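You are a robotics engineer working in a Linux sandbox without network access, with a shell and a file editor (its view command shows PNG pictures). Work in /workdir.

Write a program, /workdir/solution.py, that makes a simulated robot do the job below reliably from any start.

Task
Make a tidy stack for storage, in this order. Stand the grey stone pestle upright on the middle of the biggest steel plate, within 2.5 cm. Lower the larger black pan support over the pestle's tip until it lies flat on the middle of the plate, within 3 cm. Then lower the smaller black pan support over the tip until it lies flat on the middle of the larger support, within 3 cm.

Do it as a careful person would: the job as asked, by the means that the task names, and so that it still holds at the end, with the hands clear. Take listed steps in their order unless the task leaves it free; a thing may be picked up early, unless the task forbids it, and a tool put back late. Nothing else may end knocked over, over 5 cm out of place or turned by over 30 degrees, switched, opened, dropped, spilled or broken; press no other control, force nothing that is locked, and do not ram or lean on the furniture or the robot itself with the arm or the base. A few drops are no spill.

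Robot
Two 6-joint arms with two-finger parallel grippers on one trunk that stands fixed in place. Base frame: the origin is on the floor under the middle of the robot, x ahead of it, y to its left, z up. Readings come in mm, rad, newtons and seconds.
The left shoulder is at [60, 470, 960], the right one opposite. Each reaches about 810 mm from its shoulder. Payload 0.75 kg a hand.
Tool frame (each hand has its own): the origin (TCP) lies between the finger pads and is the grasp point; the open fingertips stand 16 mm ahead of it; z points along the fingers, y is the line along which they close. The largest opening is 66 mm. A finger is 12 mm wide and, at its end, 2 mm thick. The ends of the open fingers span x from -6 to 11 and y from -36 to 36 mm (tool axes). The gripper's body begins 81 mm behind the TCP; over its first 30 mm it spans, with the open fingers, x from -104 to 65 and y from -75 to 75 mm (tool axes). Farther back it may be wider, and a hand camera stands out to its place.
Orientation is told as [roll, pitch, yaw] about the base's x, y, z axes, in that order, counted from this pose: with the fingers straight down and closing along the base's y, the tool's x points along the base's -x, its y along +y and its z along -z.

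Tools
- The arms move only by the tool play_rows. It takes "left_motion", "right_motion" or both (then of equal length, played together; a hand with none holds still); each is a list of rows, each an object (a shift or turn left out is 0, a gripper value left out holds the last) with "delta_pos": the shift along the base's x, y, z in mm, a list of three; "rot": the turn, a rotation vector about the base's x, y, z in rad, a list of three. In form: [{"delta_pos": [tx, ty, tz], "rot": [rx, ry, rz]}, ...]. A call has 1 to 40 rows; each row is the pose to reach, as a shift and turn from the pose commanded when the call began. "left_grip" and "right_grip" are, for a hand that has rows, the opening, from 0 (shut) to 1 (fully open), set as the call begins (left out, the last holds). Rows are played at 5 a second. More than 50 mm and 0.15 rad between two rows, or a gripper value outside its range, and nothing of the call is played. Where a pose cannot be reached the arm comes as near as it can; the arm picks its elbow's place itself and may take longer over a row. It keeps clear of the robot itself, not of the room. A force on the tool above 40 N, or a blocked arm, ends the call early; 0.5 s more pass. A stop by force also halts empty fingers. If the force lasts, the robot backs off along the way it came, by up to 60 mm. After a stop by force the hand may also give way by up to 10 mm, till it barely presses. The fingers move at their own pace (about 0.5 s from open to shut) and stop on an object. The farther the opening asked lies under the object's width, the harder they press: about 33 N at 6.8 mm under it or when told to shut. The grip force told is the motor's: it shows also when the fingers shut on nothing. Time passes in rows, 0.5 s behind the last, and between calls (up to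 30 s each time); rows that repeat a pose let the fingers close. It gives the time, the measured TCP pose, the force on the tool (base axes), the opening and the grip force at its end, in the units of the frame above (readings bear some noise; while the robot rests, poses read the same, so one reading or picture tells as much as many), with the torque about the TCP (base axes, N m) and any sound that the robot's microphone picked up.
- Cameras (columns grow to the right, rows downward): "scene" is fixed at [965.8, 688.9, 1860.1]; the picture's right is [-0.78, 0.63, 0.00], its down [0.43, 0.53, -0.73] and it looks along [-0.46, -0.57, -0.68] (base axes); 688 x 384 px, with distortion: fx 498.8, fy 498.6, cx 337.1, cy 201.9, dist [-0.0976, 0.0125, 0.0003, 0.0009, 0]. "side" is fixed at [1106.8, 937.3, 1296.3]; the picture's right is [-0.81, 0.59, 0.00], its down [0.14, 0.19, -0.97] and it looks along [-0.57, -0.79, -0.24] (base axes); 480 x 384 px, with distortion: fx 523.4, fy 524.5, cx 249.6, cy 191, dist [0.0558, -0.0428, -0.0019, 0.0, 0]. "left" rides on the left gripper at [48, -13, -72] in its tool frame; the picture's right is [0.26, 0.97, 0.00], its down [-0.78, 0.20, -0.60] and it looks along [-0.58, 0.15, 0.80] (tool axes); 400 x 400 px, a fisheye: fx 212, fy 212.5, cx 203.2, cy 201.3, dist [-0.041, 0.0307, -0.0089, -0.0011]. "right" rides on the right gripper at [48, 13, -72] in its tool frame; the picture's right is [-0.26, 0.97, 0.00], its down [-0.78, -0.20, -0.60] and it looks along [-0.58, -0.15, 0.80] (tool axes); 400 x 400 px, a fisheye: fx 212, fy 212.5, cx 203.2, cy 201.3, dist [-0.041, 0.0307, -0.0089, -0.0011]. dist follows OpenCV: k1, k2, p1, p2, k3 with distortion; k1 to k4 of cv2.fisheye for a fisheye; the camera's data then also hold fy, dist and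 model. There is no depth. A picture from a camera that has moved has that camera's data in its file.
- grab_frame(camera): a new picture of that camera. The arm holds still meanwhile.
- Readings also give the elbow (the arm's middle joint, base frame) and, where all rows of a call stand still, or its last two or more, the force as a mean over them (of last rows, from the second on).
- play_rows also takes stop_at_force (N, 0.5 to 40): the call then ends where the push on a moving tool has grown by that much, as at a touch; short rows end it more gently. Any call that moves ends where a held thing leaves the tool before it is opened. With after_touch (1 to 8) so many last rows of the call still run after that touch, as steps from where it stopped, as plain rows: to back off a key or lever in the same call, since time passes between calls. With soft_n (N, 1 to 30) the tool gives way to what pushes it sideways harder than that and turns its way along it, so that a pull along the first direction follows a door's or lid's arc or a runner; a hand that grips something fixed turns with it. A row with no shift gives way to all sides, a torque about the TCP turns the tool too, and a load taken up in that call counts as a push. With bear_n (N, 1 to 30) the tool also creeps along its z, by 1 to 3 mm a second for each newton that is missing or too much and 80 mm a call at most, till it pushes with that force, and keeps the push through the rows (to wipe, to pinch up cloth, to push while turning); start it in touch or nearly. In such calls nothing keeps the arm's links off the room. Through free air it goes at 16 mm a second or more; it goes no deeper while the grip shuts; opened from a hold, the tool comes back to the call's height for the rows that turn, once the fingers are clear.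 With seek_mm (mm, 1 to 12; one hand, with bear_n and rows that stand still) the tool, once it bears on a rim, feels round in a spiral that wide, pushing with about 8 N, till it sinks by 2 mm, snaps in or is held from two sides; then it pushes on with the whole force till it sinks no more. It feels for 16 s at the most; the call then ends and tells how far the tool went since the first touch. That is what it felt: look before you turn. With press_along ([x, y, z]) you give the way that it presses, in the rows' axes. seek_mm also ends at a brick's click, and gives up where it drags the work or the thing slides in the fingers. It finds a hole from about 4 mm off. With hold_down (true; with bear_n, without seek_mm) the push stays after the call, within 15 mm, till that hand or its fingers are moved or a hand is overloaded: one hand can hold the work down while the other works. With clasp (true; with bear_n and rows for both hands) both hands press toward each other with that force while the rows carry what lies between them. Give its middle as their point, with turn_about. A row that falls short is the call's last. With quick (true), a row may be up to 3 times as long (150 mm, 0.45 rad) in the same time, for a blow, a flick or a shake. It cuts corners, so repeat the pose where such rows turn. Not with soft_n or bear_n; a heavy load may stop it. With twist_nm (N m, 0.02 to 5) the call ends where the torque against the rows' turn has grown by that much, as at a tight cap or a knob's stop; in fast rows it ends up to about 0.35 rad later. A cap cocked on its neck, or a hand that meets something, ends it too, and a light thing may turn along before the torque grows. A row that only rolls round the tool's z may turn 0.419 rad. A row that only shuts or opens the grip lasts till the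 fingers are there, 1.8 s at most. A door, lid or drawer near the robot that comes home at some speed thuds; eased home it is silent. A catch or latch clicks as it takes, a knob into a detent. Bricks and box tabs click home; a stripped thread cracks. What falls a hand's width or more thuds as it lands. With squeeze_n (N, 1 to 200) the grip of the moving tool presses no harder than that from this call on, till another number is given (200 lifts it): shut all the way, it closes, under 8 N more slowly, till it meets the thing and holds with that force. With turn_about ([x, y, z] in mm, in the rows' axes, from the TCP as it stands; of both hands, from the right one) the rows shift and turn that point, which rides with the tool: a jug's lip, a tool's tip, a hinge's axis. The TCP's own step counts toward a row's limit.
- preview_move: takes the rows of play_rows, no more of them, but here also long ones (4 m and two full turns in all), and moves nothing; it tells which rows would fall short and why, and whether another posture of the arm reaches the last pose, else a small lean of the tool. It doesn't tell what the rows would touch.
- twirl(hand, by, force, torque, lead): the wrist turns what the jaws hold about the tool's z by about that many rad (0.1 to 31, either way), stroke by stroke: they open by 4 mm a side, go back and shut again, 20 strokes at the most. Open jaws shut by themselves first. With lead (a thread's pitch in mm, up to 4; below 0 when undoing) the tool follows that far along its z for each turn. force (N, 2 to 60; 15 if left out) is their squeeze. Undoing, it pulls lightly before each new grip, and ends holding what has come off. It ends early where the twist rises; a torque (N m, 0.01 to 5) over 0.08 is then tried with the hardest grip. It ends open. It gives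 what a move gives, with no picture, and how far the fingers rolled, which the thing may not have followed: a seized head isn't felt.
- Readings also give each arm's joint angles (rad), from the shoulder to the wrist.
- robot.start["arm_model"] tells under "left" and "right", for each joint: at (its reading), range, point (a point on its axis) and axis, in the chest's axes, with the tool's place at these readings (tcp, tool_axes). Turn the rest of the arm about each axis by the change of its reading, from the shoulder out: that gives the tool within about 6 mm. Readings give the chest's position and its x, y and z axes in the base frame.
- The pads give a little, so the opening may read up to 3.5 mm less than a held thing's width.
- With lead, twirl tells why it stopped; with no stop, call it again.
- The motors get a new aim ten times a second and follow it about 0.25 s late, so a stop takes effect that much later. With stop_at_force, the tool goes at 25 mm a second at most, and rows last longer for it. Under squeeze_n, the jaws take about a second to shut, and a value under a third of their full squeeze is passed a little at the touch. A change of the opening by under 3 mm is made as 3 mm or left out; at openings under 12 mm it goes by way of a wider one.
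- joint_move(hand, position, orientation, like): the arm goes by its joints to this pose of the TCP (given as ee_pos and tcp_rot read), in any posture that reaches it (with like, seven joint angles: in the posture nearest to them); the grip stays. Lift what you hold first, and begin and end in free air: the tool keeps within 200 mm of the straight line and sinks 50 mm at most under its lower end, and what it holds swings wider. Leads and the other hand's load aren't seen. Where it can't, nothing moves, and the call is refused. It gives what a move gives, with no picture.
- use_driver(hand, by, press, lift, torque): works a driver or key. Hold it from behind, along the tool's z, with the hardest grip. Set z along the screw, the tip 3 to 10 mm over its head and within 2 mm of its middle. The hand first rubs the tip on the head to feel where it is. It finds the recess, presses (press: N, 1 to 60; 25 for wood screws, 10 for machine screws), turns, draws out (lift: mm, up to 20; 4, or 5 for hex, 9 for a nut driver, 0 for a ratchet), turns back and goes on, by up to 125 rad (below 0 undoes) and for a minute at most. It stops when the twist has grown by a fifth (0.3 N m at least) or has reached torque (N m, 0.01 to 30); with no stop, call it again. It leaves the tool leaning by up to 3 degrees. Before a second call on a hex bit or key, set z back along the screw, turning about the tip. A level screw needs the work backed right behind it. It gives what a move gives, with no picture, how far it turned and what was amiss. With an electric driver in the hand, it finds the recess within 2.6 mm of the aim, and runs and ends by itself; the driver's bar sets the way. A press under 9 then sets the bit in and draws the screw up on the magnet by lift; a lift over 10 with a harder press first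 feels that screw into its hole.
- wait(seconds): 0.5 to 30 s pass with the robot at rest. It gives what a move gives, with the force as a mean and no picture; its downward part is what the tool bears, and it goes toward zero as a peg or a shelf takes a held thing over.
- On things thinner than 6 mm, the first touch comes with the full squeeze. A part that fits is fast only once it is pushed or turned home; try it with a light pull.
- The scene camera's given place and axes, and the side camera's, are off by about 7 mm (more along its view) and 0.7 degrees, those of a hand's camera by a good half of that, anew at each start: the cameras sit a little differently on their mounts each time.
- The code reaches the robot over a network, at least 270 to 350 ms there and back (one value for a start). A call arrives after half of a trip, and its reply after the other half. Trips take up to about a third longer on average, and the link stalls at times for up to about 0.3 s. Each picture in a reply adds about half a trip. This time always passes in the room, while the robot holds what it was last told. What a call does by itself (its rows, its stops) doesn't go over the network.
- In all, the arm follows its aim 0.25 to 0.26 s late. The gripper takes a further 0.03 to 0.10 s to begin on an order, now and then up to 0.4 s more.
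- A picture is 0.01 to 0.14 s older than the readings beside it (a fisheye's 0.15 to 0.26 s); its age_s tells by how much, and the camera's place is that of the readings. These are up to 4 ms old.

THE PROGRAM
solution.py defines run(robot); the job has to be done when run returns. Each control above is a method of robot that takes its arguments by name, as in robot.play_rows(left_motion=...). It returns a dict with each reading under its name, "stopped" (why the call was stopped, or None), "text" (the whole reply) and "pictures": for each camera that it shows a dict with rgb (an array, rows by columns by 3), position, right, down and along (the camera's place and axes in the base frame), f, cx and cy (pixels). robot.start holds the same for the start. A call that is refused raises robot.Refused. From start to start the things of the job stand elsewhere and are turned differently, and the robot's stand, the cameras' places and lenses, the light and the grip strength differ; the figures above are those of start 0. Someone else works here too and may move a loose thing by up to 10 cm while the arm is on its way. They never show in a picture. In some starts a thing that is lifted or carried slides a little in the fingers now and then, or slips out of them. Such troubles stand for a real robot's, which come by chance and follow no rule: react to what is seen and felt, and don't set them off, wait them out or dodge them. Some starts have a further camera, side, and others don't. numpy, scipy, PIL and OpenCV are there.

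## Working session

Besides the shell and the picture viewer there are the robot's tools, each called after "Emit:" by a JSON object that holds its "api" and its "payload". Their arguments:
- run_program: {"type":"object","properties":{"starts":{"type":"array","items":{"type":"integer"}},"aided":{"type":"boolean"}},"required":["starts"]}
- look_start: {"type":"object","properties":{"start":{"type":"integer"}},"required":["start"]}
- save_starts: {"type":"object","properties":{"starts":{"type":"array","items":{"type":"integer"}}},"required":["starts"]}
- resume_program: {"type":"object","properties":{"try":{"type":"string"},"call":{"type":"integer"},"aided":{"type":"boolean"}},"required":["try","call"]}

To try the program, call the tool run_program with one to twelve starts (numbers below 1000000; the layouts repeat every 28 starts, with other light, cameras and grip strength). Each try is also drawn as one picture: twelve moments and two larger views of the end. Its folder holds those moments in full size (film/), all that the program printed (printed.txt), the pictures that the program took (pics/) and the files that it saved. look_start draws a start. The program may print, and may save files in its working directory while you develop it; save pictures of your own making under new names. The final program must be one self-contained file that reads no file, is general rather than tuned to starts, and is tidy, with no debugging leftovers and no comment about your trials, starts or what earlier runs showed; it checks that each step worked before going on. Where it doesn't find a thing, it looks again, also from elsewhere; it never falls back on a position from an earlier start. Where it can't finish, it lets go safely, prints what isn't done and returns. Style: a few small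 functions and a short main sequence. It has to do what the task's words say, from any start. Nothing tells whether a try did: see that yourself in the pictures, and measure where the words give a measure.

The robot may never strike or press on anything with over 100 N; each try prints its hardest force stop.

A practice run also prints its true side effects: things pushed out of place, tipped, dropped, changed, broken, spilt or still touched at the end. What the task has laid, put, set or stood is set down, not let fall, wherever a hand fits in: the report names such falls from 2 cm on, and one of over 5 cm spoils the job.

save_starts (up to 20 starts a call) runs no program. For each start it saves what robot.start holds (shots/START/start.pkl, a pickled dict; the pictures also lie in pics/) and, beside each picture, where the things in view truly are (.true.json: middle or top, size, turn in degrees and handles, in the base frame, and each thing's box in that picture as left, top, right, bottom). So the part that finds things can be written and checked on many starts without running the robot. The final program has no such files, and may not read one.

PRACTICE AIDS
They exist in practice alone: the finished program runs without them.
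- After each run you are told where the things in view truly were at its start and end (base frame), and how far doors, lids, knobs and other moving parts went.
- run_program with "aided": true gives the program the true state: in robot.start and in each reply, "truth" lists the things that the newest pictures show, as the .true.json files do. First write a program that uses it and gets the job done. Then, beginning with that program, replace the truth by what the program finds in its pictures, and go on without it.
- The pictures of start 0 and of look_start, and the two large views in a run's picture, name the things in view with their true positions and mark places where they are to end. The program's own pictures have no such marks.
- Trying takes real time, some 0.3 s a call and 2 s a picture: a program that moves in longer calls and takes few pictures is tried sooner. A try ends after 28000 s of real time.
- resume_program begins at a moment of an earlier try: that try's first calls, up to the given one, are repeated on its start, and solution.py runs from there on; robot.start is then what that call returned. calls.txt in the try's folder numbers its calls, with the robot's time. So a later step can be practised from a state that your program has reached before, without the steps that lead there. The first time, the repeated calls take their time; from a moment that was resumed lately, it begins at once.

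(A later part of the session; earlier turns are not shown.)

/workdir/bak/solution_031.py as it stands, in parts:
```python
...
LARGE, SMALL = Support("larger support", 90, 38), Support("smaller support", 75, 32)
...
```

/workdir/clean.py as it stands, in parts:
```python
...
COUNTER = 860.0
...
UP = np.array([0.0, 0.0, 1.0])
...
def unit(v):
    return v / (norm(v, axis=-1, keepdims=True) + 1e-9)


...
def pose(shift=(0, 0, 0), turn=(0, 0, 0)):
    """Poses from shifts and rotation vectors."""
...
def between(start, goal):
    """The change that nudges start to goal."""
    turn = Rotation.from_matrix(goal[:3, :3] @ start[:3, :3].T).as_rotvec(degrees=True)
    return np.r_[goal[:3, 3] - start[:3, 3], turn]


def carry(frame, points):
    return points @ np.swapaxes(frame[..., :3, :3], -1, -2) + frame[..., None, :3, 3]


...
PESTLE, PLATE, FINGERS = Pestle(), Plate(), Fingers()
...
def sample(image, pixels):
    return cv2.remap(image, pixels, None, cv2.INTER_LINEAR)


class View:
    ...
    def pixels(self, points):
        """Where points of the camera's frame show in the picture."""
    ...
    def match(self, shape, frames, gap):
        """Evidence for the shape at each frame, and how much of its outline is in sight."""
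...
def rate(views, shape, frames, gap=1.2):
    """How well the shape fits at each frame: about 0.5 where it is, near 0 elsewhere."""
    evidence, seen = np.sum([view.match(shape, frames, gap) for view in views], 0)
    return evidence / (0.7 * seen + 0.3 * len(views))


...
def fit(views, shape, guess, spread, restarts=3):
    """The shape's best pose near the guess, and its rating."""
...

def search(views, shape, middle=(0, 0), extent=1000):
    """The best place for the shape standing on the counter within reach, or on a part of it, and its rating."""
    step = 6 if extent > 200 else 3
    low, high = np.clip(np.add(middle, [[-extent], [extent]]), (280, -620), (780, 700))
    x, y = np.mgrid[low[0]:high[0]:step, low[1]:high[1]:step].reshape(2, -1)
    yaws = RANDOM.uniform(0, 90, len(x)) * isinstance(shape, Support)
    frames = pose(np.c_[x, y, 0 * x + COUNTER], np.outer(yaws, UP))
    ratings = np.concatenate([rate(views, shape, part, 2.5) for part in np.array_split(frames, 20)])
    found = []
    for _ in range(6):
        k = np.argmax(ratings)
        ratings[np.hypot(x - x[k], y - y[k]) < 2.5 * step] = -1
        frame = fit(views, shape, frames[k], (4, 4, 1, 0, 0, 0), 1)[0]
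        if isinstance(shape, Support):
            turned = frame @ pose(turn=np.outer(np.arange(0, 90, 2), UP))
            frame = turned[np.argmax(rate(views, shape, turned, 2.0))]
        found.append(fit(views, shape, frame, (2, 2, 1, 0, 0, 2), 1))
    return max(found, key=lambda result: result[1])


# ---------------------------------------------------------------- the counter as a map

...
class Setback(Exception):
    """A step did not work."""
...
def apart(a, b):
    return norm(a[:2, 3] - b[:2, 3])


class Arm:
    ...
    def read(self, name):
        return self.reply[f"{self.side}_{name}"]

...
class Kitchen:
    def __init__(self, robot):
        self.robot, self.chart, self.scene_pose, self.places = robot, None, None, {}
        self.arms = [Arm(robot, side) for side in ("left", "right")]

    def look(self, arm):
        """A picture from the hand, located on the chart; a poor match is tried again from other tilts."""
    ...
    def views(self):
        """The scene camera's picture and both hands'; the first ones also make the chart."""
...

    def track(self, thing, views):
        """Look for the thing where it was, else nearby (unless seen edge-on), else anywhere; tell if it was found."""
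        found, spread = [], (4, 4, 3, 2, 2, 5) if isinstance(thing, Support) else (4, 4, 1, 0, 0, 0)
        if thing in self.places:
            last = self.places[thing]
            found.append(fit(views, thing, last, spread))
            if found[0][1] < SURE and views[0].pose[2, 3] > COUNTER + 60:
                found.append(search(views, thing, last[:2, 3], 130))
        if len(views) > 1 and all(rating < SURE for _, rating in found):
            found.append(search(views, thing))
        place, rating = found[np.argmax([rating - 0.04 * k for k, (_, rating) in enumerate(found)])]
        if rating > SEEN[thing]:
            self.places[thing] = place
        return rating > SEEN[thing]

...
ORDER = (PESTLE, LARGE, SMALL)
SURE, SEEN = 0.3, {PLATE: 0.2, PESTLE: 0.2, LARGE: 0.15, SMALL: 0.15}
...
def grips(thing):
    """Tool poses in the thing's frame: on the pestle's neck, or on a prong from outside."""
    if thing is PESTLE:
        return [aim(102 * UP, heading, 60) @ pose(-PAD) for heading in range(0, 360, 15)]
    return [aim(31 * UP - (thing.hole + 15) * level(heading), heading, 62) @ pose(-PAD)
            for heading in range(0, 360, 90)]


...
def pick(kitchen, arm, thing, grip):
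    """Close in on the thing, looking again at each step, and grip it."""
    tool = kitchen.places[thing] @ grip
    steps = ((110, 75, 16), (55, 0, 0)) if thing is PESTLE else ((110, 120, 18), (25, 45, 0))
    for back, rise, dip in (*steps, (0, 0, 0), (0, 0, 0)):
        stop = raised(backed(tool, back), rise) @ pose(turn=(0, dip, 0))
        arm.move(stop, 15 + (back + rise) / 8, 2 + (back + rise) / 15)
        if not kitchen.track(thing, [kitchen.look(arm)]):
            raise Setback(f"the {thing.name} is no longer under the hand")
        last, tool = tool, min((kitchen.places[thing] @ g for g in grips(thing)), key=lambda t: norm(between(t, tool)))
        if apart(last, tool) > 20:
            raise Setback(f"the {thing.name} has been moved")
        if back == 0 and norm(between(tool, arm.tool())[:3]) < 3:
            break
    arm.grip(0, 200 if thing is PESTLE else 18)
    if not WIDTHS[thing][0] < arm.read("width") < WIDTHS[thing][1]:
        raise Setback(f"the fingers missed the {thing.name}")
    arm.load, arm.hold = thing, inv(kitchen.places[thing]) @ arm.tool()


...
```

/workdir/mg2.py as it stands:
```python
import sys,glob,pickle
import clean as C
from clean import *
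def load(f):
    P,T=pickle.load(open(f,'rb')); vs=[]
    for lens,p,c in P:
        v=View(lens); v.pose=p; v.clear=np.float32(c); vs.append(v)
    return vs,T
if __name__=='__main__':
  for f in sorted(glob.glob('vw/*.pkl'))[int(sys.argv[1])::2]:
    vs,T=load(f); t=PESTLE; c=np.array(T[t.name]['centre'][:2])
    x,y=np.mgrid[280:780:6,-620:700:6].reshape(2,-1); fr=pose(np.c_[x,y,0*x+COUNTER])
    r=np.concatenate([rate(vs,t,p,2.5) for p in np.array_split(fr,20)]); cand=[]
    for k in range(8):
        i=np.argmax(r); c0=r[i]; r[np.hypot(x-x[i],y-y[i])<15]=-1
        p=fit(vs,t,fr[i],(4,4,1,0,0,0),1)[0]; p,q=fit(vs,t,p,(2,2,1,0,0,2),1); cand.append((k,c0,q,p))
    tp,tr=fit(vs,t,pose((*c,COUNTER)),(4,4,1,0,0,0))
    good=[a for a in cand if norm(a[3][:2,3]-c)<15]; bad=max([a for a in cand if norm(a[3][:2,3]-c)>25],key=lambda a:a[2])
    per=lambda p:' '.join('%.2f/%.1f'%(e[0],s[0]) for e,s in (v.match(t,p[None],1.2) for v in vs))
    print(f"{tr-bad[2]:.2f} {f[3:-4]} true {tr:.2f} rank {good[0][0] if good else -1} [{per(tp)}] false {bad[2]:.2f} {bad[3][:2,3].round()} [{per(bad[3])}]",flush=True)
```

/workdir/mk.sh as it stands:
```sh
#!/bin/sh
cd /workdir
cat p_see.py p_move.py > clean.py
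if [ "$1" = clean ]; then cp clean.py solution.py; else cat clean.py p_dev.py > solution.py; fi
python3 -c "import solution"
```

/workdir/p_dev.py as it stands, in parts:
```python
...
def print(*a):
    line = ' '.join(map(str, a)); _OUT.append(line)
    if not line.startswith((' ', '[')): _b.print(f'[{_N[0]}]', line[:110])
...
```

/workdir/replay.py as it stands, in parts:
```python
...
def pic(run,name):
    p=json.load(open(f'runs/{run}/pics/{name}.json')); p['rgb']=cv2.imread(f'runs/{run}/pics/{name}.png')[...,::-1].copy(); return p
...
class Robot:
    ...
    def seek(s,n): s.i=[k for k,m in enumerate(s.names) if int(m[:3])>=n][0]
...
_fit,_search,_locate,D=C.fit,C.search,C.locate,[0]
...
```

```bash
cd /workdir && cat > mg3.py <<'E'
import sys,glob,pickle
from mg2 import *
out={}
for f in sorted(glob.glob('vw/*.pkl'))[int(sys.argv[1])::2]:
    vs,T=load(f); t=PESTLE; c=np.array(T[t.name]['centre'][:2])
    x,y=np.mgrid[280:780:6,-620:700:6].reshape(2,-1); fr=pose(np.c_[x,y,0*x+COUNTER]); ranks=[]; cand=[]
    for gap in (2.5,1.6):
        r=np.concatenate([rate(vs,t,p,gap) for p in np.array_split(fr,20)]); rk=99
        for k in range(30):
            i=np.argmax(r); r[np.hypot(x-x[i],y-y[i])<30]=-1
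            if rk==99 and np.hypot(x[i]-c[0],y[i]-c[1])<15: rk=k
            if k<7:
                p=fit(vs,t,fr[i],(4,4,1,0,0,0),1)[0]
                if norm(p[:2,3]-c)>25: cand.append(fit(vs,t,p,(2,2,1,0,0,2),1))
        ranks.append(rk)
    out[f]=(ranks,[fit(vs,t,pose((*c,COUNTER)),(4,4,1,0,0,0))]+cand)
pickle.dump(out,open(f'cand{sys.argv[1]}.pkl','wb'))
E
(OMP_NUM_THREADS=1 python3 mg3.py 0 & OMP_NUM_THREADS=1 python3 mg3.py 1; wait)
cat > mg4.py <<'E'
from mg2 import *
D={**pickle.load(open('cand0.pkl','rb')),**pickle.load(open('cand1.pkl','rb'))}
print('ranks',[(f[7:-4],d[0]) for f,d in D.items() if max(d[0])>0])
F={}
for f,(rk,cs) in D.items():
    vs,T=load(f); rows=[]
    for p,q in cs:
        feats=[]
        for v in vs:
            e,s=v.match(PESTLE,p[None],1.2)
            eye=(inv(p)@v.pose)[:3,3]; side=unit(np.cross(eye,UP))
            pts=np.array([z*UP+w*side for z in np.linspace(20,135,16) for w in(-7,0,7)])
            px=v.pixels(carry(inv(v.pose)@p,pts))[None]; tone=sample(v.blurred[1.2],px)[0]
            size=v.lens['f']*30/norm(eye-76*UP)
            lum=tone.mean(1); feats.append((e[0],s[0],size,lum.std(),np.abs(tone-tone.mean(0)).mean(),(tone-lum[:,None]).std(0).mean(),np.abs(tone.mean(0)-lum.mean()).max()))
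        rows.append((q,p[0,3],np.array(feats)))
    F[f]=rows
pickle.dump(F,open('feat.pkl','wb'))
def ev(name,fn):
    m=sorted((fn(*rows[0])-max(fn(*r) for r in rows[1:]),f[7:-4]) for f,rows in F.items())
    print(name,[(round(a,2),b[5:]) for a,b in m[:5]],'median %.2f'%m[len(m)//2][0])
ev('plain',lambda q,x,f:q)
avg=lambda f,k:(f[:,k]*f[:,1]).sum()/(f[:,1].sum()+1e-6)
for w in (0.3,0.6,1): ev(f'uneven {w}',lambda q,x,f:q-w*avg(f,4))
for w in (0.3,0.6): ev(f'std {w}',lambda q,x,f:q-w*avg(f,3))
for w in (1,3): ev(f'chroma sd {w}',lambda q,x,f:q-w*avg(f,5))
for w in (0.5,1): ev(f'chroma {w}',lambda q,x,f:q-w*avg(f,6))
for S in (10,15): ev(f'size {S}',lambda q,x,f:(f[:,0]*np.minimum(1,f[:,2]/S)).sum()/(0.7*(f[:,1]*np.minimum(1,f[:,2]/S)).sum()+0.9))
print('true uneven',np.percentile([avg(r[0][2],4) for r in F.values()],[5,50,95,100]),'false',np.percentile([avg(a[2],4) for r in F.values() for a in r[1:] if a[0]>.22],[0,5,25,50]))
E
python3 mg4.py
```

```text
ranks [('start5622', [1, 0]), ('start70018', [1, 0]), ('start70052', [2, 0]), ('start70036', [2, 0]), ('start70040', [27, 4]), ('start5619', [1, 0]), ('start5621', [99, 0]), ('start70011', [1, 0])]
plain [(np.float32(0.01), '70040'), (np.float32(0.05), '70046'), (np.float32(0.05), '70036'), (np.float32(0.06), '70018'), (np.float32(0.07), '5621')] median 0.12
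uneven 0.3 [(np.float64(0.0), '70040'), (np.float64(0.07), '70036'), (np.float64(0.07), '5621'), (np.float64(0.07), '70050'), (np.float64(0.09), '70046')] median 0.14
uneven 0.6 [(np.float64(-0.01), '70040'), (np.float64(0.06), '70050'), (np.float64(0.06), '70006'), (np.float64(0.07), '5621'), (np.float64(0.08), '5622')] median 0.14
uneven 1 [(np.float64(-0.03), '70040'), (np.float64(0.02), '70028'), (np.float64(0.03), '70006'), (np.float64(0.04), '70050'), (np.float64(0.05), '112')] median 0.15
std 0.3 [(np.float64(-0.0), '70040'), (np.float64(0.07), '70036'), (np.float64(0.07), '70050'), (np.float64(0.07), '5621'), (np.float64(0.09), '70035')] median 0.14
std 0.6 [(np.float64(-0.02), '70040'), (np.float64(0.06), '70050'), (np.float64(0.07), '70006'), (np.float64(0.08), '5621'), (np.float64(0.08), '70028')] median 0.15
chroma sd 1 [(np.float64(0.01), '70040'), (np.float64(0.06), '70036'), (np.float64(0.06), '70046'), (np.float64(0.07), '70018'), (np.float64(0.07), '5621')] median 0.14
chroma sd 3 [(np.float64(0.03), '70040'), (np.float64(0.07), '5621'), (np.float64(0.08), '70036'), (np.float64(0.08), '70018'), (np.float64(0.09), '70046')] median 0.15
chroma 0.5 [(np.float64(0.03), '70040'), (np.float64(0.06), '70046'), (np.float64(0.07), '5621'), (np.float64(0.07), '70036'), (np.float64(0.08), '70031')] median 0.13
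chroma 1 [(np.float64(0.04), '70040'), (np.float64(0.07), '70046'), (np.float64(0.07), '70050'), (np.float64(0.07), '5621'), (np.float64(0.08), '70031')] median 0.14
size 10 [(np.float64(-0.0), '70040'), (np.float64(0.05), '70046'), (np.float64(0.06), '70018'), (np.float64(0.07), '70036'), (np.float64(0.07), '5621')] median 0.13
size 15 [(np.float64(-0.01), '70040'), (np.float64(0.05), '70052'), (np.float64(0.05), '70050'), (np.float64(0.06), '70036'), (np.float64(0.06), '5621')] median 0.13
true uneven [0.05068638 0.11430836 0.21083483 0.27830155] false [0.02329216 0.10864397 0.16472379 0.21749778]
```

```bash
cd /workdir && cp p_see.py bak/p_see_031.py && python3 - <<'E'
def edit(f,pairs):
    s=open(f).read()
    for a,b in pairs:
        assert s.count(a)==1,(s.count(a),a)
        s=s.replace(a,b)
    open(f,'w').write(s)
edit('p_see.py',[
('''def search(views, shape, middle=(0, 0), extent=1000):
''','''def search(views, shape, middle=(0, 0), extent=1000, doubt=lambda frames: 0):
'''),
('''    step = 6 if extent > 200 else 3
''','''    step, gap = 6 if extent > 200 else 3, 1.6 if shape is PESTLE else 2.5
'''),
('''    ratings = np.concatenate([rate(views, shape, part, 2.5) for part in np.array_split(frames, 20)])
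''','''    ratings = np.concatenate([rate(views, shape, part, gap) - doubt(part) for part in np.array_split(frames, 20)])
'''),
('''    return max(found, key=lambda result: result[1])


# ---------------------------------------------------------------- the counter''','''    return max(found, key=lambda result: result[1] - doubt(result[0]))


# ---------------------------------------------------------------- the counter'''),
])
edit('p_move.py',[
('''        self.arms = [Arm(robot, side) for side in ("left", "right")]
''','''        self.arms = [Arm(robot, side) for side in ("left", "right")]
        self.misses = {thing: [] for thing in (PLATE, *ORDER)}
'''),
('''    def track(self, thing, views):
''','''    def doubt(self, thing, frames):
        """What speaks against places: lying at the far end of reach, or having proved empty at a close look."""
        spots = frames[..., :2, 3]
        misses = sum(norm(spots - miss, axis=-1) < 40 for miss in self.misses[thing])
        return 0.0007 * np.maximum(0, spots[..., 0] - 650) + 0.1 * misses

    def track(self, thing, views):
'''),
('''        if len(views) > 1 and all(rating < SURE for _, rating in found):
            found.append(search(views, thing))
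        place, rating = found[np.argmax([rating - 0.04 * k for k, (_, rating) in enumerate(found)])]
''','''        if len(views) > 1 and all(rating - self.doubt(thing, place) < SURE for place, rating in found):
            found.append(search(views, thing, doubt=lambda frames: self.doubt(thing, frames)))
        merits = [rating - self.doubt(thing, place) - 0.04 * k for k, (place, rating) in enumerate(found)]
        place, rating = found[np.argmax(merits)]
'''),
('''        if not kitchen.track(thing, [kitchen.look(arm)]):
            raise Setback(f"the {thing.name} is no longer under the hand")
        last, tool = tool, min((kitchen.places[thing] @ g for g in grips(thing)), key=lambda t: norm(between(t, tool)))
        if apart(last, tool) > 20:
            raise Setback(f"the {thing.name} has been moved")
''','''        before, seen = kitchen.places[thing], kitchen.track(thing, [kitchen.look(arm)])
        last, tool = tool, min((kitchen.places[thing] @ g for g in grips(thing)), key=lambda t: norm(between(t, tool)))
        if not seen or apart(last, tool) > 20:
            kitchen.misses[thing].append(before[:2, 3])
            raise Setback(f"the {thing.name} is not where it was seen")
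'''),
])
E
./mk.sh; awk 'length>120' clean.py
cat > mg5.py <<'E'
from mg2 import *
for f in sorted(glob.glob('vw/*.pkl'))[int(sys.argv[1])::2]:
    vs,T=load(f); K=Kitchen.__new__(Kitchen); K.places={}; K.misses={t:[] for t in (PLATE,*ORDER)}; out=[]
    for t in (PLATE,*ORDER):
        ok=K.track(t,vs); out.append(norm(K.places[t][:2,3]-T[t.name]['centre'][:2]) if ok else 999)
    # a wrong first choice followed by an empty close look must lead to the true place
    D={**pickle.load(open('cand0.pkl','rb')),**pickle.load(open('cand1.pkl','rb'))}[f][1]
    bad=max(D[1:],key=lambda a:a[1])[0]; K.places[PESTLE]=bad; K.misses[PESTLE].append(bad[:2,3]); K.track(PESTLE,vs)
    out.append(norm(K.places[PESTLE][:2,3]-T['pestle']['centre'][:2]))
    # a wrongly doubted true place should be kept
    K.places[PESTLE]=D[0][0]; K.misses[PESTLE]=[D[0][0][:2,3]]; K.track(PESTLE,vs)
    out.append(norm(K.places[PESTLE][:2,3]-T['pestle']['centre'][:2]))
    print(f[3:-4],*np.round(out,1),flush=True)
E
(OMP_NUM_THREADS=1 python3 mg5.py 0 > a0.txt & OMP_NUM_THREADS=1 python3 mg5.py 1 > a1.txt; wait); cat a0.txt a1.txt | wc -l; cat a0.txt a1.txt | awk '$2>15||$3>15||$4>15||$5>15||$6>15||$7>15'; grep 70040 a?.txt
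```

```text
Still running in the background as job /tmp/bash_jobs.1000/1db0b4aa2980 (pid 11393).
```

```bash
cd /workdir && J=/tmp/bash_jobs.1000/1db0b4aa2980; for i in $(seq 55); do [ -f $J/rc ] && break; sleep 10; done; cat $J/rc $J/stdout $J/stderr; cat a0.txt a1.txt | wc -l
```

```text
0
72
019_start118 6.1 2.0 999.0 7.9 2.0 2.0
031_start70046 5.1 3.9 7.9 2.7 3.9 548.1
032_start70040 6.3 3.7 6.1 5.4 3.8 496.9
a0.txt:032_start70040 6.3 3.7 6.1 5.4 3.8 496.9
72
```

```bash
cd /workdir && ls runs/019_start118/pics | grep png | sed -n 5,16p | tr '\n' ' '; echo; cp bak/solution_031.py old031.py; python3 - <<'E'
from mg2 import *
import old031 as O
vs,T=load('vw/019_start118.pkl'); c=T['larger support']['centre'][:2]; print(c)
K=Kitchen.__new__(Kitchen); K.misses={LARGE:[]}
for k in range(6):
    p,r=search(vs,LARGE,doubt=lambda f:K.doubt(LARGE,f)); q,s=O.search(vs,O.LARGE)
    print('new %.2f'%r,p[:2,3].round(),' old %.2f'%s,q[:2,3].round())
fr=pose((*c,COUNTER),(T['larger support']['yaw']+45)*UP); p,r=fit(vs,LARGE,fr,(4,4,1,0,0,3)); print(r,[tuple(np.round(a[0],2) for a in v.match(LARGE,p[None],1.2)) for v in vs])
E
rm old031.py
```

```text
004_scene.png 005_left.png 006_right.png 007_left.png 008_right.png 013_scene.png 014_left.png 015_right.png 018_left.png 022_left.png 024_left.png 029_scene.png 
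[420.0, -257.0]
new 0.27 [ 416. -249.]  old 0.27 [ 416. -249.]
new 0.04 [375. 614.]  old 0.04 [375. 614.]
new 0.10 [437. 504.]  old 0.10 [437. 504.]
new 0.04 [324. 505.]  old 0.04 [324. 505.]
new 0.04 [422. 556.]  old 0.04 [422. 556.]
new 0.04 [395. 552.]  old 0.04 [395. 552.]
0.2698353 [(np.float32(0.22), np.float32(1.0)), (np.float32(0.09), np.float32(0.43)), (np.float32(0.39), np.float32(1.0))]
```

```bash
cd /workdir && ./mk.sh clean && cp solution.py bak/solution_033.py && cp p_move.py bak/p_move_033.py && cp p_see.py bak/p_see_033.py; grep -n -i -E "inject|truth|debug|open\(|pickle|imwrite|aided" solution.py; awk 'length>120' solution.py | wc -l; wc -l solution.py
```

```text
0
741 solution.py
```

Emit:
{"api": "run_program", "payload": {"starts": [70040,70066,70067,70068,70069,70070,70071,70072,70073,70074,70075,70076]}}

```text
start 70040: the program ran to its end; ended at 391 s after 172 calls; force stops 0; side effects: none; picture: runs/033_start70040/film.png
truly, at the start (base frame, mm): stone pestle middle [388.0, 225.0, 936.0], turned -84.0 degrees; steel dinner plate middle [570.0, 60.0, 872.0], turned 90.0 degrees; middle pan support middle [396.0, -302.0, 878.0], turned 91.0 degrees; near pan support middle [433.0, 353.0, 878.0], turned -95.0 degrees; third top prep drawer middle [440.0, 685.0, 717.0], slid to 0.0 (shut 0.0, open 290.0); large dough ball middle [646.0, 778.0, 876.0]; dough plate middle [670.0, 750.0, 869.0], turned -90.0 degrees; stone mortar middle [650.0, 540.0, 903.0], turned -90.0 degrees; small dough ball middle [687.0, 708.0, 874.0]; fifth top prep drawer middle [440.0, -255.0, 717.0], slid to 0.0 (shut 0.0, open 290.0); mustard seed tumbler middle [600.0, -340.0, 895.0], turned -90.0 degrees
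truly, at the end (base frame, mm): stone pestle middle [571.0, 61.0, 940.0], turned -83.0 degrees; steel dinner plate middle [570.0, 60.0, 872.0], turned 90.0 degrees; middle pan support middle [572.0, 58.0, 882.0], turned 166.0 degrees; near pan support middle [573.0, 66.0, 914.0], turned -144.0 degrees; mustard seed tumbler middle [600.0, -340.0, 895.0], turned -90.0 degrees; sweet lime half middle [635.0, 255.0, 878.0], turned -90.0 degrees; sweet lime half middle [645.0, 320.0, 878.0], turned -90.0 degrees; fruit plate middle [660.0, 285.0, 869.0], turned -90.0 degrees; spice box lid middle [700.0, -180.0, 932.0], turned -90.0 degrees
truly, parts that move: third top prep drawer slides from 0 (shut) to 290 (open) mm: 0 at the start, 0 to 0 on the way, 0 at the end; fifth top prep drawer slides from 0 (shut) to 290 (open) mm: 0 at the start, 0 to 0 on the way, 0 at the end; fourth top prep drawer slides from 0 (shut) to 290 (open) mm: 0 at the start, 0 to 0 on the way, 0 at the end; coconut scraper crank turns from 0 (shut) to 360 (open) degrees: 0 at the start, 0 to 0 on the way, 0 at the end; fifth middle prep drawer slides from 0 (shut) to 290 (open) mm: 0 at the start, 0 to 0 on the way, 0 at the end
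Setback: the pestle is not where it was seen
Setback: the pestle is not where it was seen
Setback: the pestle is not where it was seen
The stack is complete.

start 70066: the program ran to its end; ended at 445 s after 198 calls; force stops 0; side effects: none; picture: runs/033_start70066/film.png
truly, at the start (base frame, mm): stone pestle middle [328.0, 75.0, 936.0], turned -126.0 degrees; steel dinner plate middle [570.0, 60.0, 872.0], turned 90.0 degrees; middle pan support middle [403.0, -276.0, 878.0], turned -62.0 degrees; near pan support middle [396.0, 367.0, 878.0], turned -124.0 degrees; fourth top prep drawer middle [440.0, 215.0, 717.0], slid to 0.0 (shut 0.0, open 290.0); sweet lime half middle [635.0, 255.0, 878.0], turned -90.0 degrees
truly, at the end (base frame, mm): stone pestle middle [569.0, 63.0, 940.0], turned -136.0 degrees; steel dinner plate middle [570.0, 60.0, 872.0], turned 90.0 degrees; middle pan support middle [568.0, 62.0, 882.0], turned -15.0 degrees; near pan support middle [570.0, 68.0, 914.0], turned -65.0 degrees; mustard seed tumbler middle [600.0, -340.0, 895.0], turned -90.0 degrees; sweet lime half middle [635.0, 255.0, 878.0], turned -90.0 degrees; sweet lime half middle [645.0, 320.0, 878.0], turned -90.0 degrees; fruit plate middle [660.0, 285.0, 869.0], turned -90.0 degrees; fifth top prep drawer middle [440.0, -255.0, 717.0], slid to 0.0 (shut 0.0, open 290.0)
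truly, parts that move: fourth top prep drawer slides from 0 (shut) to 290 (open) mm: 0 at the start, 0 to 0 on the way, 0 at the end; fifth top prep drawer slides from 0 (shut) to 290 (open) mm: 0 at the start, 0 to 0 on the way, 0 at the end; coconut scraper crank turns from 0 (shut) to 360 (open) degrees: 0 at the start, 0 to 0 on the way, 0 at the end; fifth middle prep drawer slides from 0 (shut) to 290 (open) mm: 0 at the start, 0 to 0 on the way, 0 at the end
Setback: stopped in row 11 (right hand): the held thing left the tool; the commanded pose is now the measured one
Setback: stopped in row 7 (left hand): the held thing left the tool; the commanded pose is now the measured one
Setback: stopped in row 12 (left hand): the held thing left the tool; the commanded pose is now the measured one
The stack is complete.

start 70067: the program ran to its end; ended at 319 s after 162 calls; force stops 0; side effects: none; picture: runs/033_start70067/film.png
truly, at the start (base frame, mm): stone pestle middle [371.0, 52.0, 936.0], turned -102.0 degrees; steel dinner plate middle [570.0, 10.0, 872.0], turned 90.0 degrees; middle pan support middle [403.0, -309.0, 878.0], turned 159.0 degrees; near pan support middle [441.0, 327.0, 878.0], turned -30.0 degrees; fourth top prep drawer middle [440.0, 165.0, 717.0], slid to 0.0 (shut 0.0, open 290.0); sweet lime half middle [635.0, 205.0, 878.0], turned -90.0 degrees; fifth top prep drawer middle [440.0, -305.0, 717.0], slid to 0.0 (shut 0.0, open 290.0)
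truly, at the end (base frame, mm): stone pestle middle [568.0, 6.0, 940.0], turned -127.0 degrees; steel dinner plate middle [570.0, 10.0, 872.0], turned 90.0 degrees; middle pan support middle [568.0, 6.0, 882.0], turned -112.0 degrees; near pan support middle [572.0, 13.0, 914.0], turned -64.0 degrees; mustard seed tumbler middle [600.0, -390.0, 895.0], turned -90.0 degrees; sweet lime half middle [635.0, 205.0, 878.0], turned -90.0 degrees; sweet lime half middle [645.0, 270.0, 878.0], turned -90.0 degrees; fruit plate middle [660.0, 235.0, 869.0], turned -90.0 degrees; spice box lid middle [700.0, -230.0, 932.0], turned -90.0 degrees
truly, parts that move: fourth top prep drawer slides from 0 (shut) to 290 (open) mm: 0 at the start, 0 to 0 on the way, 0 at the end; fifth top prep drawer slides from 0 (shut) to 290 (open) mm: 0 at the start, 0 to 0 on the way, 0 at the end; coconut scraper crank turns from 0 (shut) to 360 (open) degrees: 0 at the start, 0 to 0 on the way, 0 at the end; fifth middle prep drawer slides from 0 (shut) to 290 (open) mm: 0 at the start, 0 to 0 on the way, 0 at the end; third top prep drawer slides from 0 (shut) to 290 (open) mm: 0 at the start, 0 to 0 on the way, 0 at the end; fourth middle prep drawer slides from 0 (shut) to 290 (open) mm: 0 at the start, 0 to 0 on the way, 0 at the end
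The stack is complete.

start 70068: the program ran to its end; ended at 299 s after 142 calls; force stops 0; side effects: none; picture: runs/033_start70068/film.png
truly, at the start (base frame, mm): stone pestle middle [388.0, 225.0, 936.0], turned -84.0 degrees; steel dinner plate middle [570.0, 60.0, 872.0], turned 90.0 degrees; middle pan support middle [396.0, -302.0, 878.0], turned 91.0 degrees; near pan support middle [433.0, 353.0, 878.0], turned -95.0 degrees; fourth top prep drawer middle [440.0, 215.0, 717.0], slid to 0.0 (shut 0.0, open 290.0); fifth top prep drawer middle [440.0, -255.0, 717.0], slid to 0.0 (shut 0.0, open 290.0); sweet lime half middle [635.0, 255.0, 878.0], turned -90.0 degrees; mustard seed tumbler middle [600.0, -340.0, 895.0], turned -90.0 degrees
truly, at the end (base frame, mm): stone pestle middle [568.0, 64.0, 940.0], turned -93.0 degrees; steel dinner plate middle [570.0, 60.0, 872.0], turned 90.0 degrees; middle pan support middle [571.0, 61.0, 882.0], turned 170.0 degrees; near pan support middle [567.0, 66.0, 914.0], turned -140.0 degrees; mustard seed tumbler middle [600.0, -340.0, 895.0], turned -90.0 degrees; sweet lime half middle [635.0, 255.0, 878.0], turned -90.0 degrees; sweet lime half middle [645.0, 320.0, 878.0], turned -90.0 degrees; fruit plate middle [660.0, 285.0, 869.0], turned -90.0 degrees; spice box lid middle [700.0, -180.0, 932.0], turned -90.0 degrees
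truly, parts that move: fourth top prep drawer slides from 0 (shut) to 290 (open) mm: 0 at the start, 0 to 0 on the way, 0 at the end; fifth top prep drawer slides from 0 (shut) to 290 (open) mm: 0 at the start, 0 to 0 on the way, 0 at the end; coconut scraper crank turns from 0 (shut) to 360 (open) degrees: 0 at the start, 0 to 0 on the way, 0 at the end; fifth middle prep drawer slides from 0 (shut) to 290 (open) mm: 0 at the start, 0 to 0 on the way, 0 at the end
The stack is complete.

start 70069: the program ran to its end; ended at 318 s after 151 calls; force stops 0; side effects: none; picture: runs/033_start70069/film.png
truly, at the start (base frame, mm): stone pestle middle [506.0, 197.0, 936.0], turned 14.0 degrees; steel dinner plate middle [570.0, 10.0, 872.0], turned 90.0 degrees; middle pan support middle [408.0, -276.0, 878.0], turned 107.0 degrees; near pan support middle [433.0, 348.0, 878.0], turned 82.0 degrees; large dough ball middle [646.0, 728.0, 876.0]; dough plate middle [670.0, 700.0, 869.0], turned -90.0 degrees; mustard seed tumbler middle [600.0, -390.0, 895.0], turned -90.0 degrees; small dough ball middle [687.0, 658.0, 874.0]; spice box lid middle [700.0, -230.0, 932.0], turned -90.0 degrees; stone mortar middle [650.0, 490.0, 903.0], turned -90.0 degrees
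truly, at the end (base frame, mm): stone pestle middle [569.0, 13.0, 940.0], turned -11.0 degrees; steel dinner plate middle [570.0, 10.0, 872.0], turned 90.0 degrees; middle pan support middle [571.0, 12.0, 882.0], turned 160.0 degrees; near pan support middle [567.0, 15.0, 914.0], turned 30.0 degrees; mustard seed tumbler middle [600.0, -390.0, 895.0], turned -90.0 degrees; sweet lime half middle [635.0, 205.0, 878.0], turned -90.0 degrees; sweet lime half middle [645.0, 270.0, 878.0], turned -90.0 degrees; fruit plate middle [660.0, 235.0, 869.0], turned -90.0 degrees; spice box lid middle [700.0, -230.0, 932.0], turned -90.0 degrees
truly, parts that move: fourth top prep drawer slides from 0 (shut) to 290 (open) mm: 0 at the start, 0 to 0 on the way, 0 at the end; coconut scraper crank turns from 0 (shut) to 360 (open) degrees: 0 at the start, 0 to 0 on the way, 0 at the end; fifth top prep drawer slides from 0 (shut) to 290 (open) mm: 0 at the start, 0 to 0 on the way, 0 at the end; fifth middle prep drawer slides from 0 (shut) to 290 (open) mm: 0 at the start, 0 to 0 on the way, 0 at the end; third top prep drawer slides from 0 (shut) to 290 (open) mm: 0 at the start, 0 to 0 on the way, 0 at the end; fourth middle prep drawer slides from 0 (shut) to 290 (open) mm: 0 at the start, 0 to 0 on the way, 0 at the end
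The stack is complete.

start 70070: the program ran to its end; ended at 363 s after 165 calls; force stops 0; side effects: none; picture: runs/033_start70070/film.png
truly, at the start (base frame, mm): stone pestle middle [345.0, 104.0, 936.0], turned -30.0 degrees; steel dinner plate middle [570.0, 10.0, 872.0], turned 90.0 degrees; middle pan support middle [407.0, -393.0, 878.0], turned 6.0 degrees; near pan support middle [392.0, 369.0, 878.0], turned -81.0 degrees; fourth top prep drawer middle [440.0, 165.0, 717.0], slid to 0.0 (shut 0.0, open 290.0); mustard seed tumbler middle [600.0, -390.0, 895.0], turned -90.0 degrees; sweet lime half middle [635.0, 205.0, 878.0], turned -90.0 degrees; fifth top prep drawer middle [440.0, -305.0, 717.0], slid to 0.0 (shut 0.0, open 290.0); spice box lid middle [700.0, -230.0, 932.0], turned -90.0 degrees
truly, at the end (base frame, mm): stone pestle middle [568.0, 11.0, 940.0], turned -55.0 degrees; steel dinner plate middle [570.0, 10.0, 872.0], turned 90.0 degrees; middle pan support middle [567.0, 11.0, 882.0], turned 71.0 degrees; near pan support middle [565.0, 11.0, 914.0], turned -150.0 degrees; mustard seed tumbler middle [600.0, -390.0, 895.0], turned -90.0 degrees; sweet lime half middle [635.0, 205.0, 878.0], turned -90.0 degrees; sweet lime half middle [645.0, 270.0, 878.0], turned -90.0 degrees; spice box lid middle [700.0, -230.0, 932.0], turned -90.0 degrees; fruit plate middle [660.0, 235.0, 869.0], turned -90.0 degrees
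truly, parts that move: fourth top prep drawer slides from 0 (shut) to 290 (open) mm: 0 at the start, 0 to 0 on the way, 0 at the end; fifth top prep drawer slides from 0 (shut) to 290 (open) mm: 0 at the start, 0 to 0 on the way, 0 at the end; coconut scraper crank turns from 0 (shut) to 360 (open) degrees: 0 at the start, 0 to 0 on the way, 0 at the end; third top prep drawer slides from 0 (shut) to 290 (open) mm: 0 at the start, 0 to 0 on the way, 0 at the end
Setback: stopped in row 10 (left hand): the held thing left the tool; the commanded pose is now the measured one
The stack is complete.

start 70071: the program ran to its end; ended at 365 s after 174 calls; force stops 0; side effects: none; picture: runs/033_start70071/film.png
truly, at the start (base frame, mm): stone pestle middle [387.0, 133.0, 936.0], turned -41.0 degrees; steel dinner plate middle [570.0, 10.0, 872.0], turned 90.0 degrees; middle pan support middle [424.0, -374.0, 878.0], turned 89.0 degrees; near pan support middle [435.0, 374.0, 878.0], turned 4.0 degrees; large dough ball middle [646.0, 728.0, 876.0]; third top prep drawer middle [440.0, 635.0, 717.0], slid to 0.0 (shut 0.0, open 290.0); dough plate middle [670.0, 700.0, 869.0], turned -90.0 degrees; small dough ball middle [687.0, 658.0, 874.0]; stone mortar middle [650.0, 490.0, 903.0], turned -90.0 degrees; fifth top prep drawer middle [440.0, -305.0, 717.0], slid to 0.0 (shut 0.0, open 290.0)
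truly, at the end (base frame, mm): stone pestle middle [569.0, 12.0, 940.0], turned -71.0 degrees; steel dinner plate middle [570.0, 10.0, 872.0], turned 90.0 degrees; middle pan support middle [575.0, 9.0, 882.0], turned 160.0 degrees; near pan support middle [570.0, 13.0, 914.0], turned -65.0 degrees; mustard seed tumbler middle [600.0, -390.0, 895.0], turned -90.0 degrees; sweet lime half middle [635.0, 205.0, 878.0], turned -90.0 degrees; fifth top prep drawer middle [440.0, -305.0, 717.0], slid to 0.0 (shut 0.0, open 290.0); sweet lime half middle [645.0, 270.0, 878.0], turned -90.0 degrees; spice box lid middle [700.0, -230.0, 932.0], turned -90.0 degrees; fruit plate middle [660.0, 235.0, 869.0], turned -90.0 degrees
truly, parts that move: third top prep drawer slides from 0 (shut) to 290 (open) mm: 0 at the start, 0 to 0 on the way, 0 at the end; fifth top prep drawer slides from 0 (shut) to 290 (open) mm: 0 at the start, 0 to 0 on the way, 0 at the end; fourth top prep drawer slides from 0 (shut) to 290 (open) mm: 0 at the start, 0 to 0 on the way, 0 at the end; coconut scraper crank turns from 0 (shut) to 360 (open) degrees: 0 at the start, 0 to 0 on the way, 0 at the end; fifth middle prep drawer slides from 0 (shut) to 290 (open) mm: 0 at the start, 0 to 0 on the way, 0 at the end
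Setback: stopped in row 9 (left hand): the held thing left the tool; the commanded pose is now the measured one
The stack is complete.

start 70072: the program ran to its end; ended at 404 s after 186 calls; force stops 0; side effects: none; picture: runs/033_start70072/film.png
truly, at the start (base frame, mm): stone pestle middle [382.0, 122.0, 936.0], turned -140.0 degrees; steel dinner plate middle [570.0, 10.0, 872.0], turned 90.0 degrees; middle pan support middle [450.0, -283.0, 878.0], turned -9.0 degrees; near pan support middle [449.0, 413.0, 878.0], turned 112.0 degrees; fourth top prep drawer middle [440.0, 165.0, 717.0], slid to 0.0 (shut 0.0, open 290.0); sweet lime half middle [635.0, 205.0, 878.0], turned -90.0 degrees; fifth top prep drawer middle [440.0, -305.0, 717.0], slid to 0.0 (shut 0.0, open 290.0)
truly, at the end (base frame, mm): stone pestle middle [568.0, 12.0, 940.0], turned -165.0 degrees; steel dinner plate middle [570.0, 10.0, 872.0], turned 90.0 degrees; middle pan support middle [568.0, 13.0, 882.0], turned 69.0 degrees; near pan support middle [567.0, 12.0, 914.0], turned 30.0 degrees; mustard seed tumbler middle [600.0, -390.0, 895.0], turned -90.0 degrees; sweet lime half middle [635.0, 205.0, 878.0], turned -90.0 degrees; sweet lime half middle [645.0, 270.0, 878.0], turned -90.0 degrees; fruit plate middle [660.0, 235.0, 869.0], turned -90.0 degrees; spice box lid middle [700.0, -230.0, 932.0], turned -90.0 degrees
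truly, parts that move: fourth top prep drawer slides from 0 (shut) to 290 (open) mm: 0 at the start, 0 to 0 on the way, 0 at the end; fifth top prep drawer slides from 0 (shut) to 290 (open) mm: 0 at the start, 0 to 0 on the way, 0 at the end; coconut scraper crank turns from 0 (shut) to 360 (open) degrees: 0 at the start, 0 to 0 on the way, 0 at the end; fourth middle prep drawer slides from 0 (shut) to 290 (open) mm: 0 at the start, 0 to 0 on the way, 0 at the end
Setback: the smaller support is not seen in the hand
The stack is complete.

start 70073: the program ran to its end; ended at 406 s after 183 calls; force stops 0; side effects: none; picture: runs/033_start70073/film.png
truly, at the start (base frame, mm): stone pestle middle [390.0, 178.0, 936.0], turned 14.0 degrees; steel dinner plate middle [570.0, 60.0, 872.0], turned 90.0 degrees; middle pan support middle [447.0, -246.0, 878.0], turned -13.0 degrees; near pan support middle [430.0, 404.0, 878.0], turned -90.0 degrees; fourth top prep drawer middle [440.0, 215.0, 717.0], slid to 0.0 (shut 0.0, open 290.0); sweet lime half middle [635.0, 255.0, 878.0], turned -90.0 degrees; sweet lime half middle [645.0, 320.0, 878.0], turned -90.0 degrees; fruit plate middle [660.0, 285.0, 869.0], turned -90.0 degrees; fifth top prep drawer middle [440.0, -255.0, 717.0], slid to 0.0 (shut 0.0, open 290.0)
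truly, at the end (base frame, mm): stone pestle middle [568.0, 61.0, 940.0], turned 0.0 degrees; steel dinner plate middle [570.0, 60.0, 872.0], turned 90.0 degrees; middle pan support middle [568.0, 64.0, 882.0], turned 75.0 degrees; near pan support middle [567.0, 61.0, 914.0], turned -144.0 degrees; mustard seed tumbler middle [600.0, -340.0, 895.0], turned -90.0 degrees; sweet lime half middle [635.0, 255.0, 878.0], turned -90.0 degrees; sweet lime half middle [645.0, 320.0, 878.0], turned -90.0 degrees; spice box lid middle [700.0, -180.0, 932.0], turned -90.0 degrees; fruit plate middle [660.0, 285.0, 869.0], turned -90.0 degrees
truly, parts that move: fourth top prep drawer slides from 0 (shut) to 290 (open) mm: 0 at the start, 0 to 0 on the way, 0 at the end; fifth top prep drawer slides from 0 (shut) to 290 (open) mm: 0 at the start, 0 to 0 on the way, 0 at the end; coconut scraper crank turns from 0 (shut) to 360 (open) degrees: 0 at the start, 0 to 0 on the way, 0 at the end; fifth middle prep drawer slides from 0 (shut) to 290 (open) mm: 0 at the start, 0 to 0 on the way, 0 at the end; third top prep drawer slides from 0 (shut) to 290 (open) mm: 0 at the start, 0 to 0 on the way, 0 at the end; fourth middle prep drawer slides from 0 (shut) to 290 (open) mm: 0 at the start, 0 to 0 on the way, 0 at the end
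Setback: the smaller support is not seen in the hand
The stack is complete.

start 70074: the program ran to its end; ended at 404 s after 194 calls; force stops 0; side effects: none; picture: runs/033_start70074/film.png
truly, at the start (base frame, mm): stone pestle middle [445.0, 171.0, 936.0], turned -36.0 degrees; steel dinner plate middle [570.0, -40.0, 872.0], turned 90.0 degrees; middle pan support middle [396.0, -417.0, 878.0], turned -135.0 degrees; near pan support middle [448.0, 351.0, 878.0], turned -72.0 degrees; large dough ball middle [647.0, 678.0, 876.0]; dough plate middle [670.0, 650.0, 869.0], turned -90.0 degrees; small dough ball middle [687.0, 608.0, 874.0]; stone mortar middle [650.0, 440.0, 903.0], turned -90.0 degrees; fifth top prep drawer middle [440.0, -355.0, 717.0], slid to 0.0 (shut 0.0, open 290.0); mustard seed tumbler middle [600.0, -440.0, 895.0], turned -90.0 degrees; spice box lid middle [700.0, -280.0, 932.0], turned -90.0 degrees
truly, at the end (base frame, mm): stone pestle middle [568.0, -38.0, 940.0], turned -30.0 degrees; steel dinner plate middle [570.0, -40.0, 872.0], turned 90.0 degrees; middle pan support middle [568.0, -37.0, 882.0], turned 146.0 degrees; near pan support middle [567.0, -38.0, 914.0], turned -165.0 degrees; mustard seed tumbler middle [600.0, -440.0, 895.0], turned -90.0 degrees; sweet lime half middle [645.0, 220.0, 878.0], turned -90.0 degrees; spice box lid middle [700.0, -280.0, 932.0], turned -90.0 degrees; sweet lime half middle [635.0, 155.0, 878.0], turned -90.0 degrees; fruit plate middle [660.0, 185.0, 869.0], turned -90.0 degrees; stone mortar middle [650.0, 440.0, 903.0], turned -90.0 degrees; round spice box middle [700.0, -280.0, 888.0], turned -90.0 degrees
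truly, parts that move: fifth top prep drawer slides from 0 (shut) to 290 (open) mm: 0 at the start, 0 to 0 on the way, 0 at the end; coconut scraper crank turns from 0 (shut) to 360 (open) degrees: 0 at the start, 0 to 0 on the way, 0 at the end; fourth top prep drawer slides from 0 (shut) to 290 (open) mm: 0 at the start, 0 to 0 on the way, 0 at the end
The stack is complete.

start 70075: the program ran to its end; ended at 382 s after 184 calls; force stops 0; side effects: none; picture: runs/033_start70075/film.png
truly, at the start (base frame, mm): stone pestle middle [326.0, 209.0, 936.0], turned -144.0 degrees; steel dinner plate middle [570.0, -40.0, 872.0], turned 90.0 degrees; middle pan support middle [402.0, -344.0, 878.0], turned -64.0 degrees; near pan support middle [450.0, 250.0, 878.0], turned 90.0 degrees; fourth top prep drawer middle [440.0, 115.0, 717.0], slid to 0.0 (shut 0.0, open 290.0); fifth top prep drawer middle [440.0, -355.0, 717.0], slid to 0.0 (shut 0.0, open 290.0); sweet lime half middle [635.0, 155.0, 878.0], turned -90.0 degrees; mustard seed tumbler middle [600.0, -440.0, 895.0], turned -90.0 degrees; spice box lid middle [700.0, -280.0, 932.0], turned -90.0 degrees
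truly, at the end (base frame, mm): stone pestle middle [567.0, -40.0, 940.0], turned -123.0 degrees; steel dinner plate middle [570.0, -40.0, 872.0], turned 90.0 degrees; middle pan support middle [569.0, -37.0, 882.0], turned -35.0 degrees; near pan support middle [565.0, -39.0, 914.0], turned 16.0 degrees; mustard seed tumbler middle [600.0, -440.0, 895.0], turned -90.0 degrees; sweet lime half middle [645.0, 220.0, 878.0], turned -90.0 degrees; sweet lime half middle [635.0, 155.0, 878.0], turned -90.0 degrees; spice box lid middle [700.0, -280.0, 932.0], turned -90.0 degrees; stone mortar middle [650.0, 440.0, 903.0], turned -90.0 degrees; fruit plate middle [660.0, 185.0, 869.0], turned -90.0 degrees
truly, parts that move: fourth top prep drawer slides from 0 (shut) to 290 (open) mm: 0 at the start, 0 to 0 on the way, 0 at the end; fifth top prep drawer slides from 0 (shut) to 290 (open) mm: 0 at the start, 0 to 0 on the way, 0 at the end; coconut scraper crank turns from 0 (shut) to 360 (open) degrees: 0 at the start, 0 to 0 on the way, 0 at the end; fifth middle prep drawer slides from 0 (shut) to 290 (open) mm: 0 at the start, 0 to 0 on the way, 0 at the end
The stack is complete.

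start 70076: the program ran to its end; ended at 306 s after 156 calls; force stops 0; side effects: none; picture: runs/033_start70076/film.png
truly, at the start (base frame, mm): stone pestle middle [493.0, 267.0, 936.0], turned 83.0 degrees; steel dinner plate middle [570.0, 60.0, 872.0], turned 90.0 degrees; middle pan support middle [427.0, -231.0, 878.0], turned -34.0 degrees; near pan support middle [428.0, 405.0, 878.0], turned -88.0 degrees; third top prep drawer middle [440.0, 685.0, 717.0], slid to 0.0 (shut 0.0, open 290.0); large dough ball middle [647.0, 778.0, 876.0]; dough plate middle [670.0, 750.0, 869.0], turned -90.0 degrees; fifth top prep drawer middle [440.0, -255.0, 717.0], slid to 0.0 (shut 0.0, open 290.0); small dough ball middle [687.0, 708.0, 874.0]; stone mortar middle [650.0, 540.0, 903.0], turned -90.0 degrees
truly, at the end (base frame, mm): stone pestle middle [572.0, 61.0, 940.0], turned 73.0 degrees; steel dinner plate middle [570.0, 60.0, 872.0], turned 90.0 degrees; middle pan support middle [572.0, 60.0, 882.0], turned -11.0 degrees; near pan support middle [572.0, 63.0, 914.0], turned -51.0 degrees; mustard seed tumbler middle [600.0, -340.0, 895.0], turned -90.0 degrees; sweet lime half middle [635.0, 255.0, 878.0], turned -90.0 degrees; sweet lime half middle [645.0, 320.0, 878.0], turned -90.0 degrees; fruit plate middle [660.0, 285.0, 869.0], turned -90.0 degrees; spice box lid middle [700.0, -180.0, 932.0], turned -90.0 degrees
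truly, parts that move: third top prep drawer slides from 0 (shut) to 290 (open) mm: 0 at the start, 0 to 0 on the way, 0 at the end; fifth top prep drawer slides from 0 (shut) to 290 (open) mm: 0 at the start, 0 to 0 on the way, 0 at the end; fourth top prep drawer slides from 0 (shut) to 290 (open) mm: 0 at the start, 0 to 0 on the way, 0 at the end; coconut scraper crank turns from 0 (shut) to 360 (open) degrees: 0 at the start, 0 to 0 on the way, 0 at the end
The stack is complete.
```

```bash
cd /workdir && cat > rp40.py <<'E'
from replay import *
import replay
def s3(views,shape,*a,**k):
    replay.D[0]+=1; r=replay._search(views,shape,*a,**k); replay.D[0]-=1; print(f'   search {shape.name[:6]} {r[1]:.2f} {r[0][:3,3]}'); return r
C.search=s3; C.locate=replay._locate
R=Robot('033_start70040'); replay.R=R
for n in R.names[:24]:
    if n.endswith('left'): print(n,np.round(pic(R.run,n)['position']),end='; ')
print()
replay.D[0]+=1; K=Kitchen(R); replay.D[0]-=1
R.arms={a.side:a for a in K.arms}; R.seek(1); vs=K.views()
for k in range(3): K.places.pop(PESTLE,None); K.track(PESTLE,vs)
fit(vs,PESTLE,pose((388,225,860)),(4,4,1,0,0,0))
x,y=np.mgrid[280:780:6,-620:700:6].reshape(2,-1); fr=pose(np.c_[x,y,0*x+COUNTER])
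for gap in (1.6,1.2):
  r=np.concatenate([rate(vs,PESTLE,p,gap)-K.doubt(PESTLE,p) for p in np.array_split(fr,20)]); print('gap',gap,'best near true %.2f'%r[np.hypot(x-388,y-225)<15].max(),end=' | ')
  for k in range(9):
    i=np.argmax(r); print('%.2f(%d,%d)'%(r[i],x[i],y[i]),end=' '); r[np.hypot(x-x[i],y-y[i])<15]=-1
  print()
E
python3 rp40.py 2>&1 | cut -c1-420; python3 - <<'E'
import cv2,glob,numpy as np
ims=[]
for s in (70040,70066,70073,70075):
    f=sorted(glob.glob(f'runs/033_start{s}/pics/*_scene.png'))[-1]; ims.append(cv2.resize(cv2.imread(f),(560,312)))
cv2.imwrite('vend.png',np.vstack([np.hstack(ims[:2]),np.hstack(ims[2:])]))
E
```

```text
005_left [ 274.  310. 1185.]; 007_left [ 274.  310. 1186.]; 016_left [ 275.  310. 1185.]; 024_left [ 275.  310. 1185.]; 032_left [ 275.  309. 1185.]; 036_left [ 201.  256. 1113.]; 040_left [240. 249. 985.]; 043_left [284. 237. 957.]; 048_left [284. 240. 958.]; 054_left [ 284.  240. 1033.]; 
   search pestle 0.34 [385.3 222.2 859.1]
   search pestle 0.34 [385.3 222.2 859.1]
   search pestle 0.34 [385.3 222.2 859.2]
gap 1.6 best near true 0.33 | 0.36(286,-260) 0.35(592,250) 0.34(598,-332) 0.33(598,268) 0.33(388,220) 0.33(574,238) 0.32(346,-350) 0.31(580,262) 0.31(628,316) 
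gap 1.2 best near true 0.31 | 0.32(286,-260) 0.31(388,220) 0.29(598,268) 0.29(346,-350) 0.29(592,250) 0.28(580,262) 0.28(574,238) 0.27(592,-332) 0.27(328,-326) 
```

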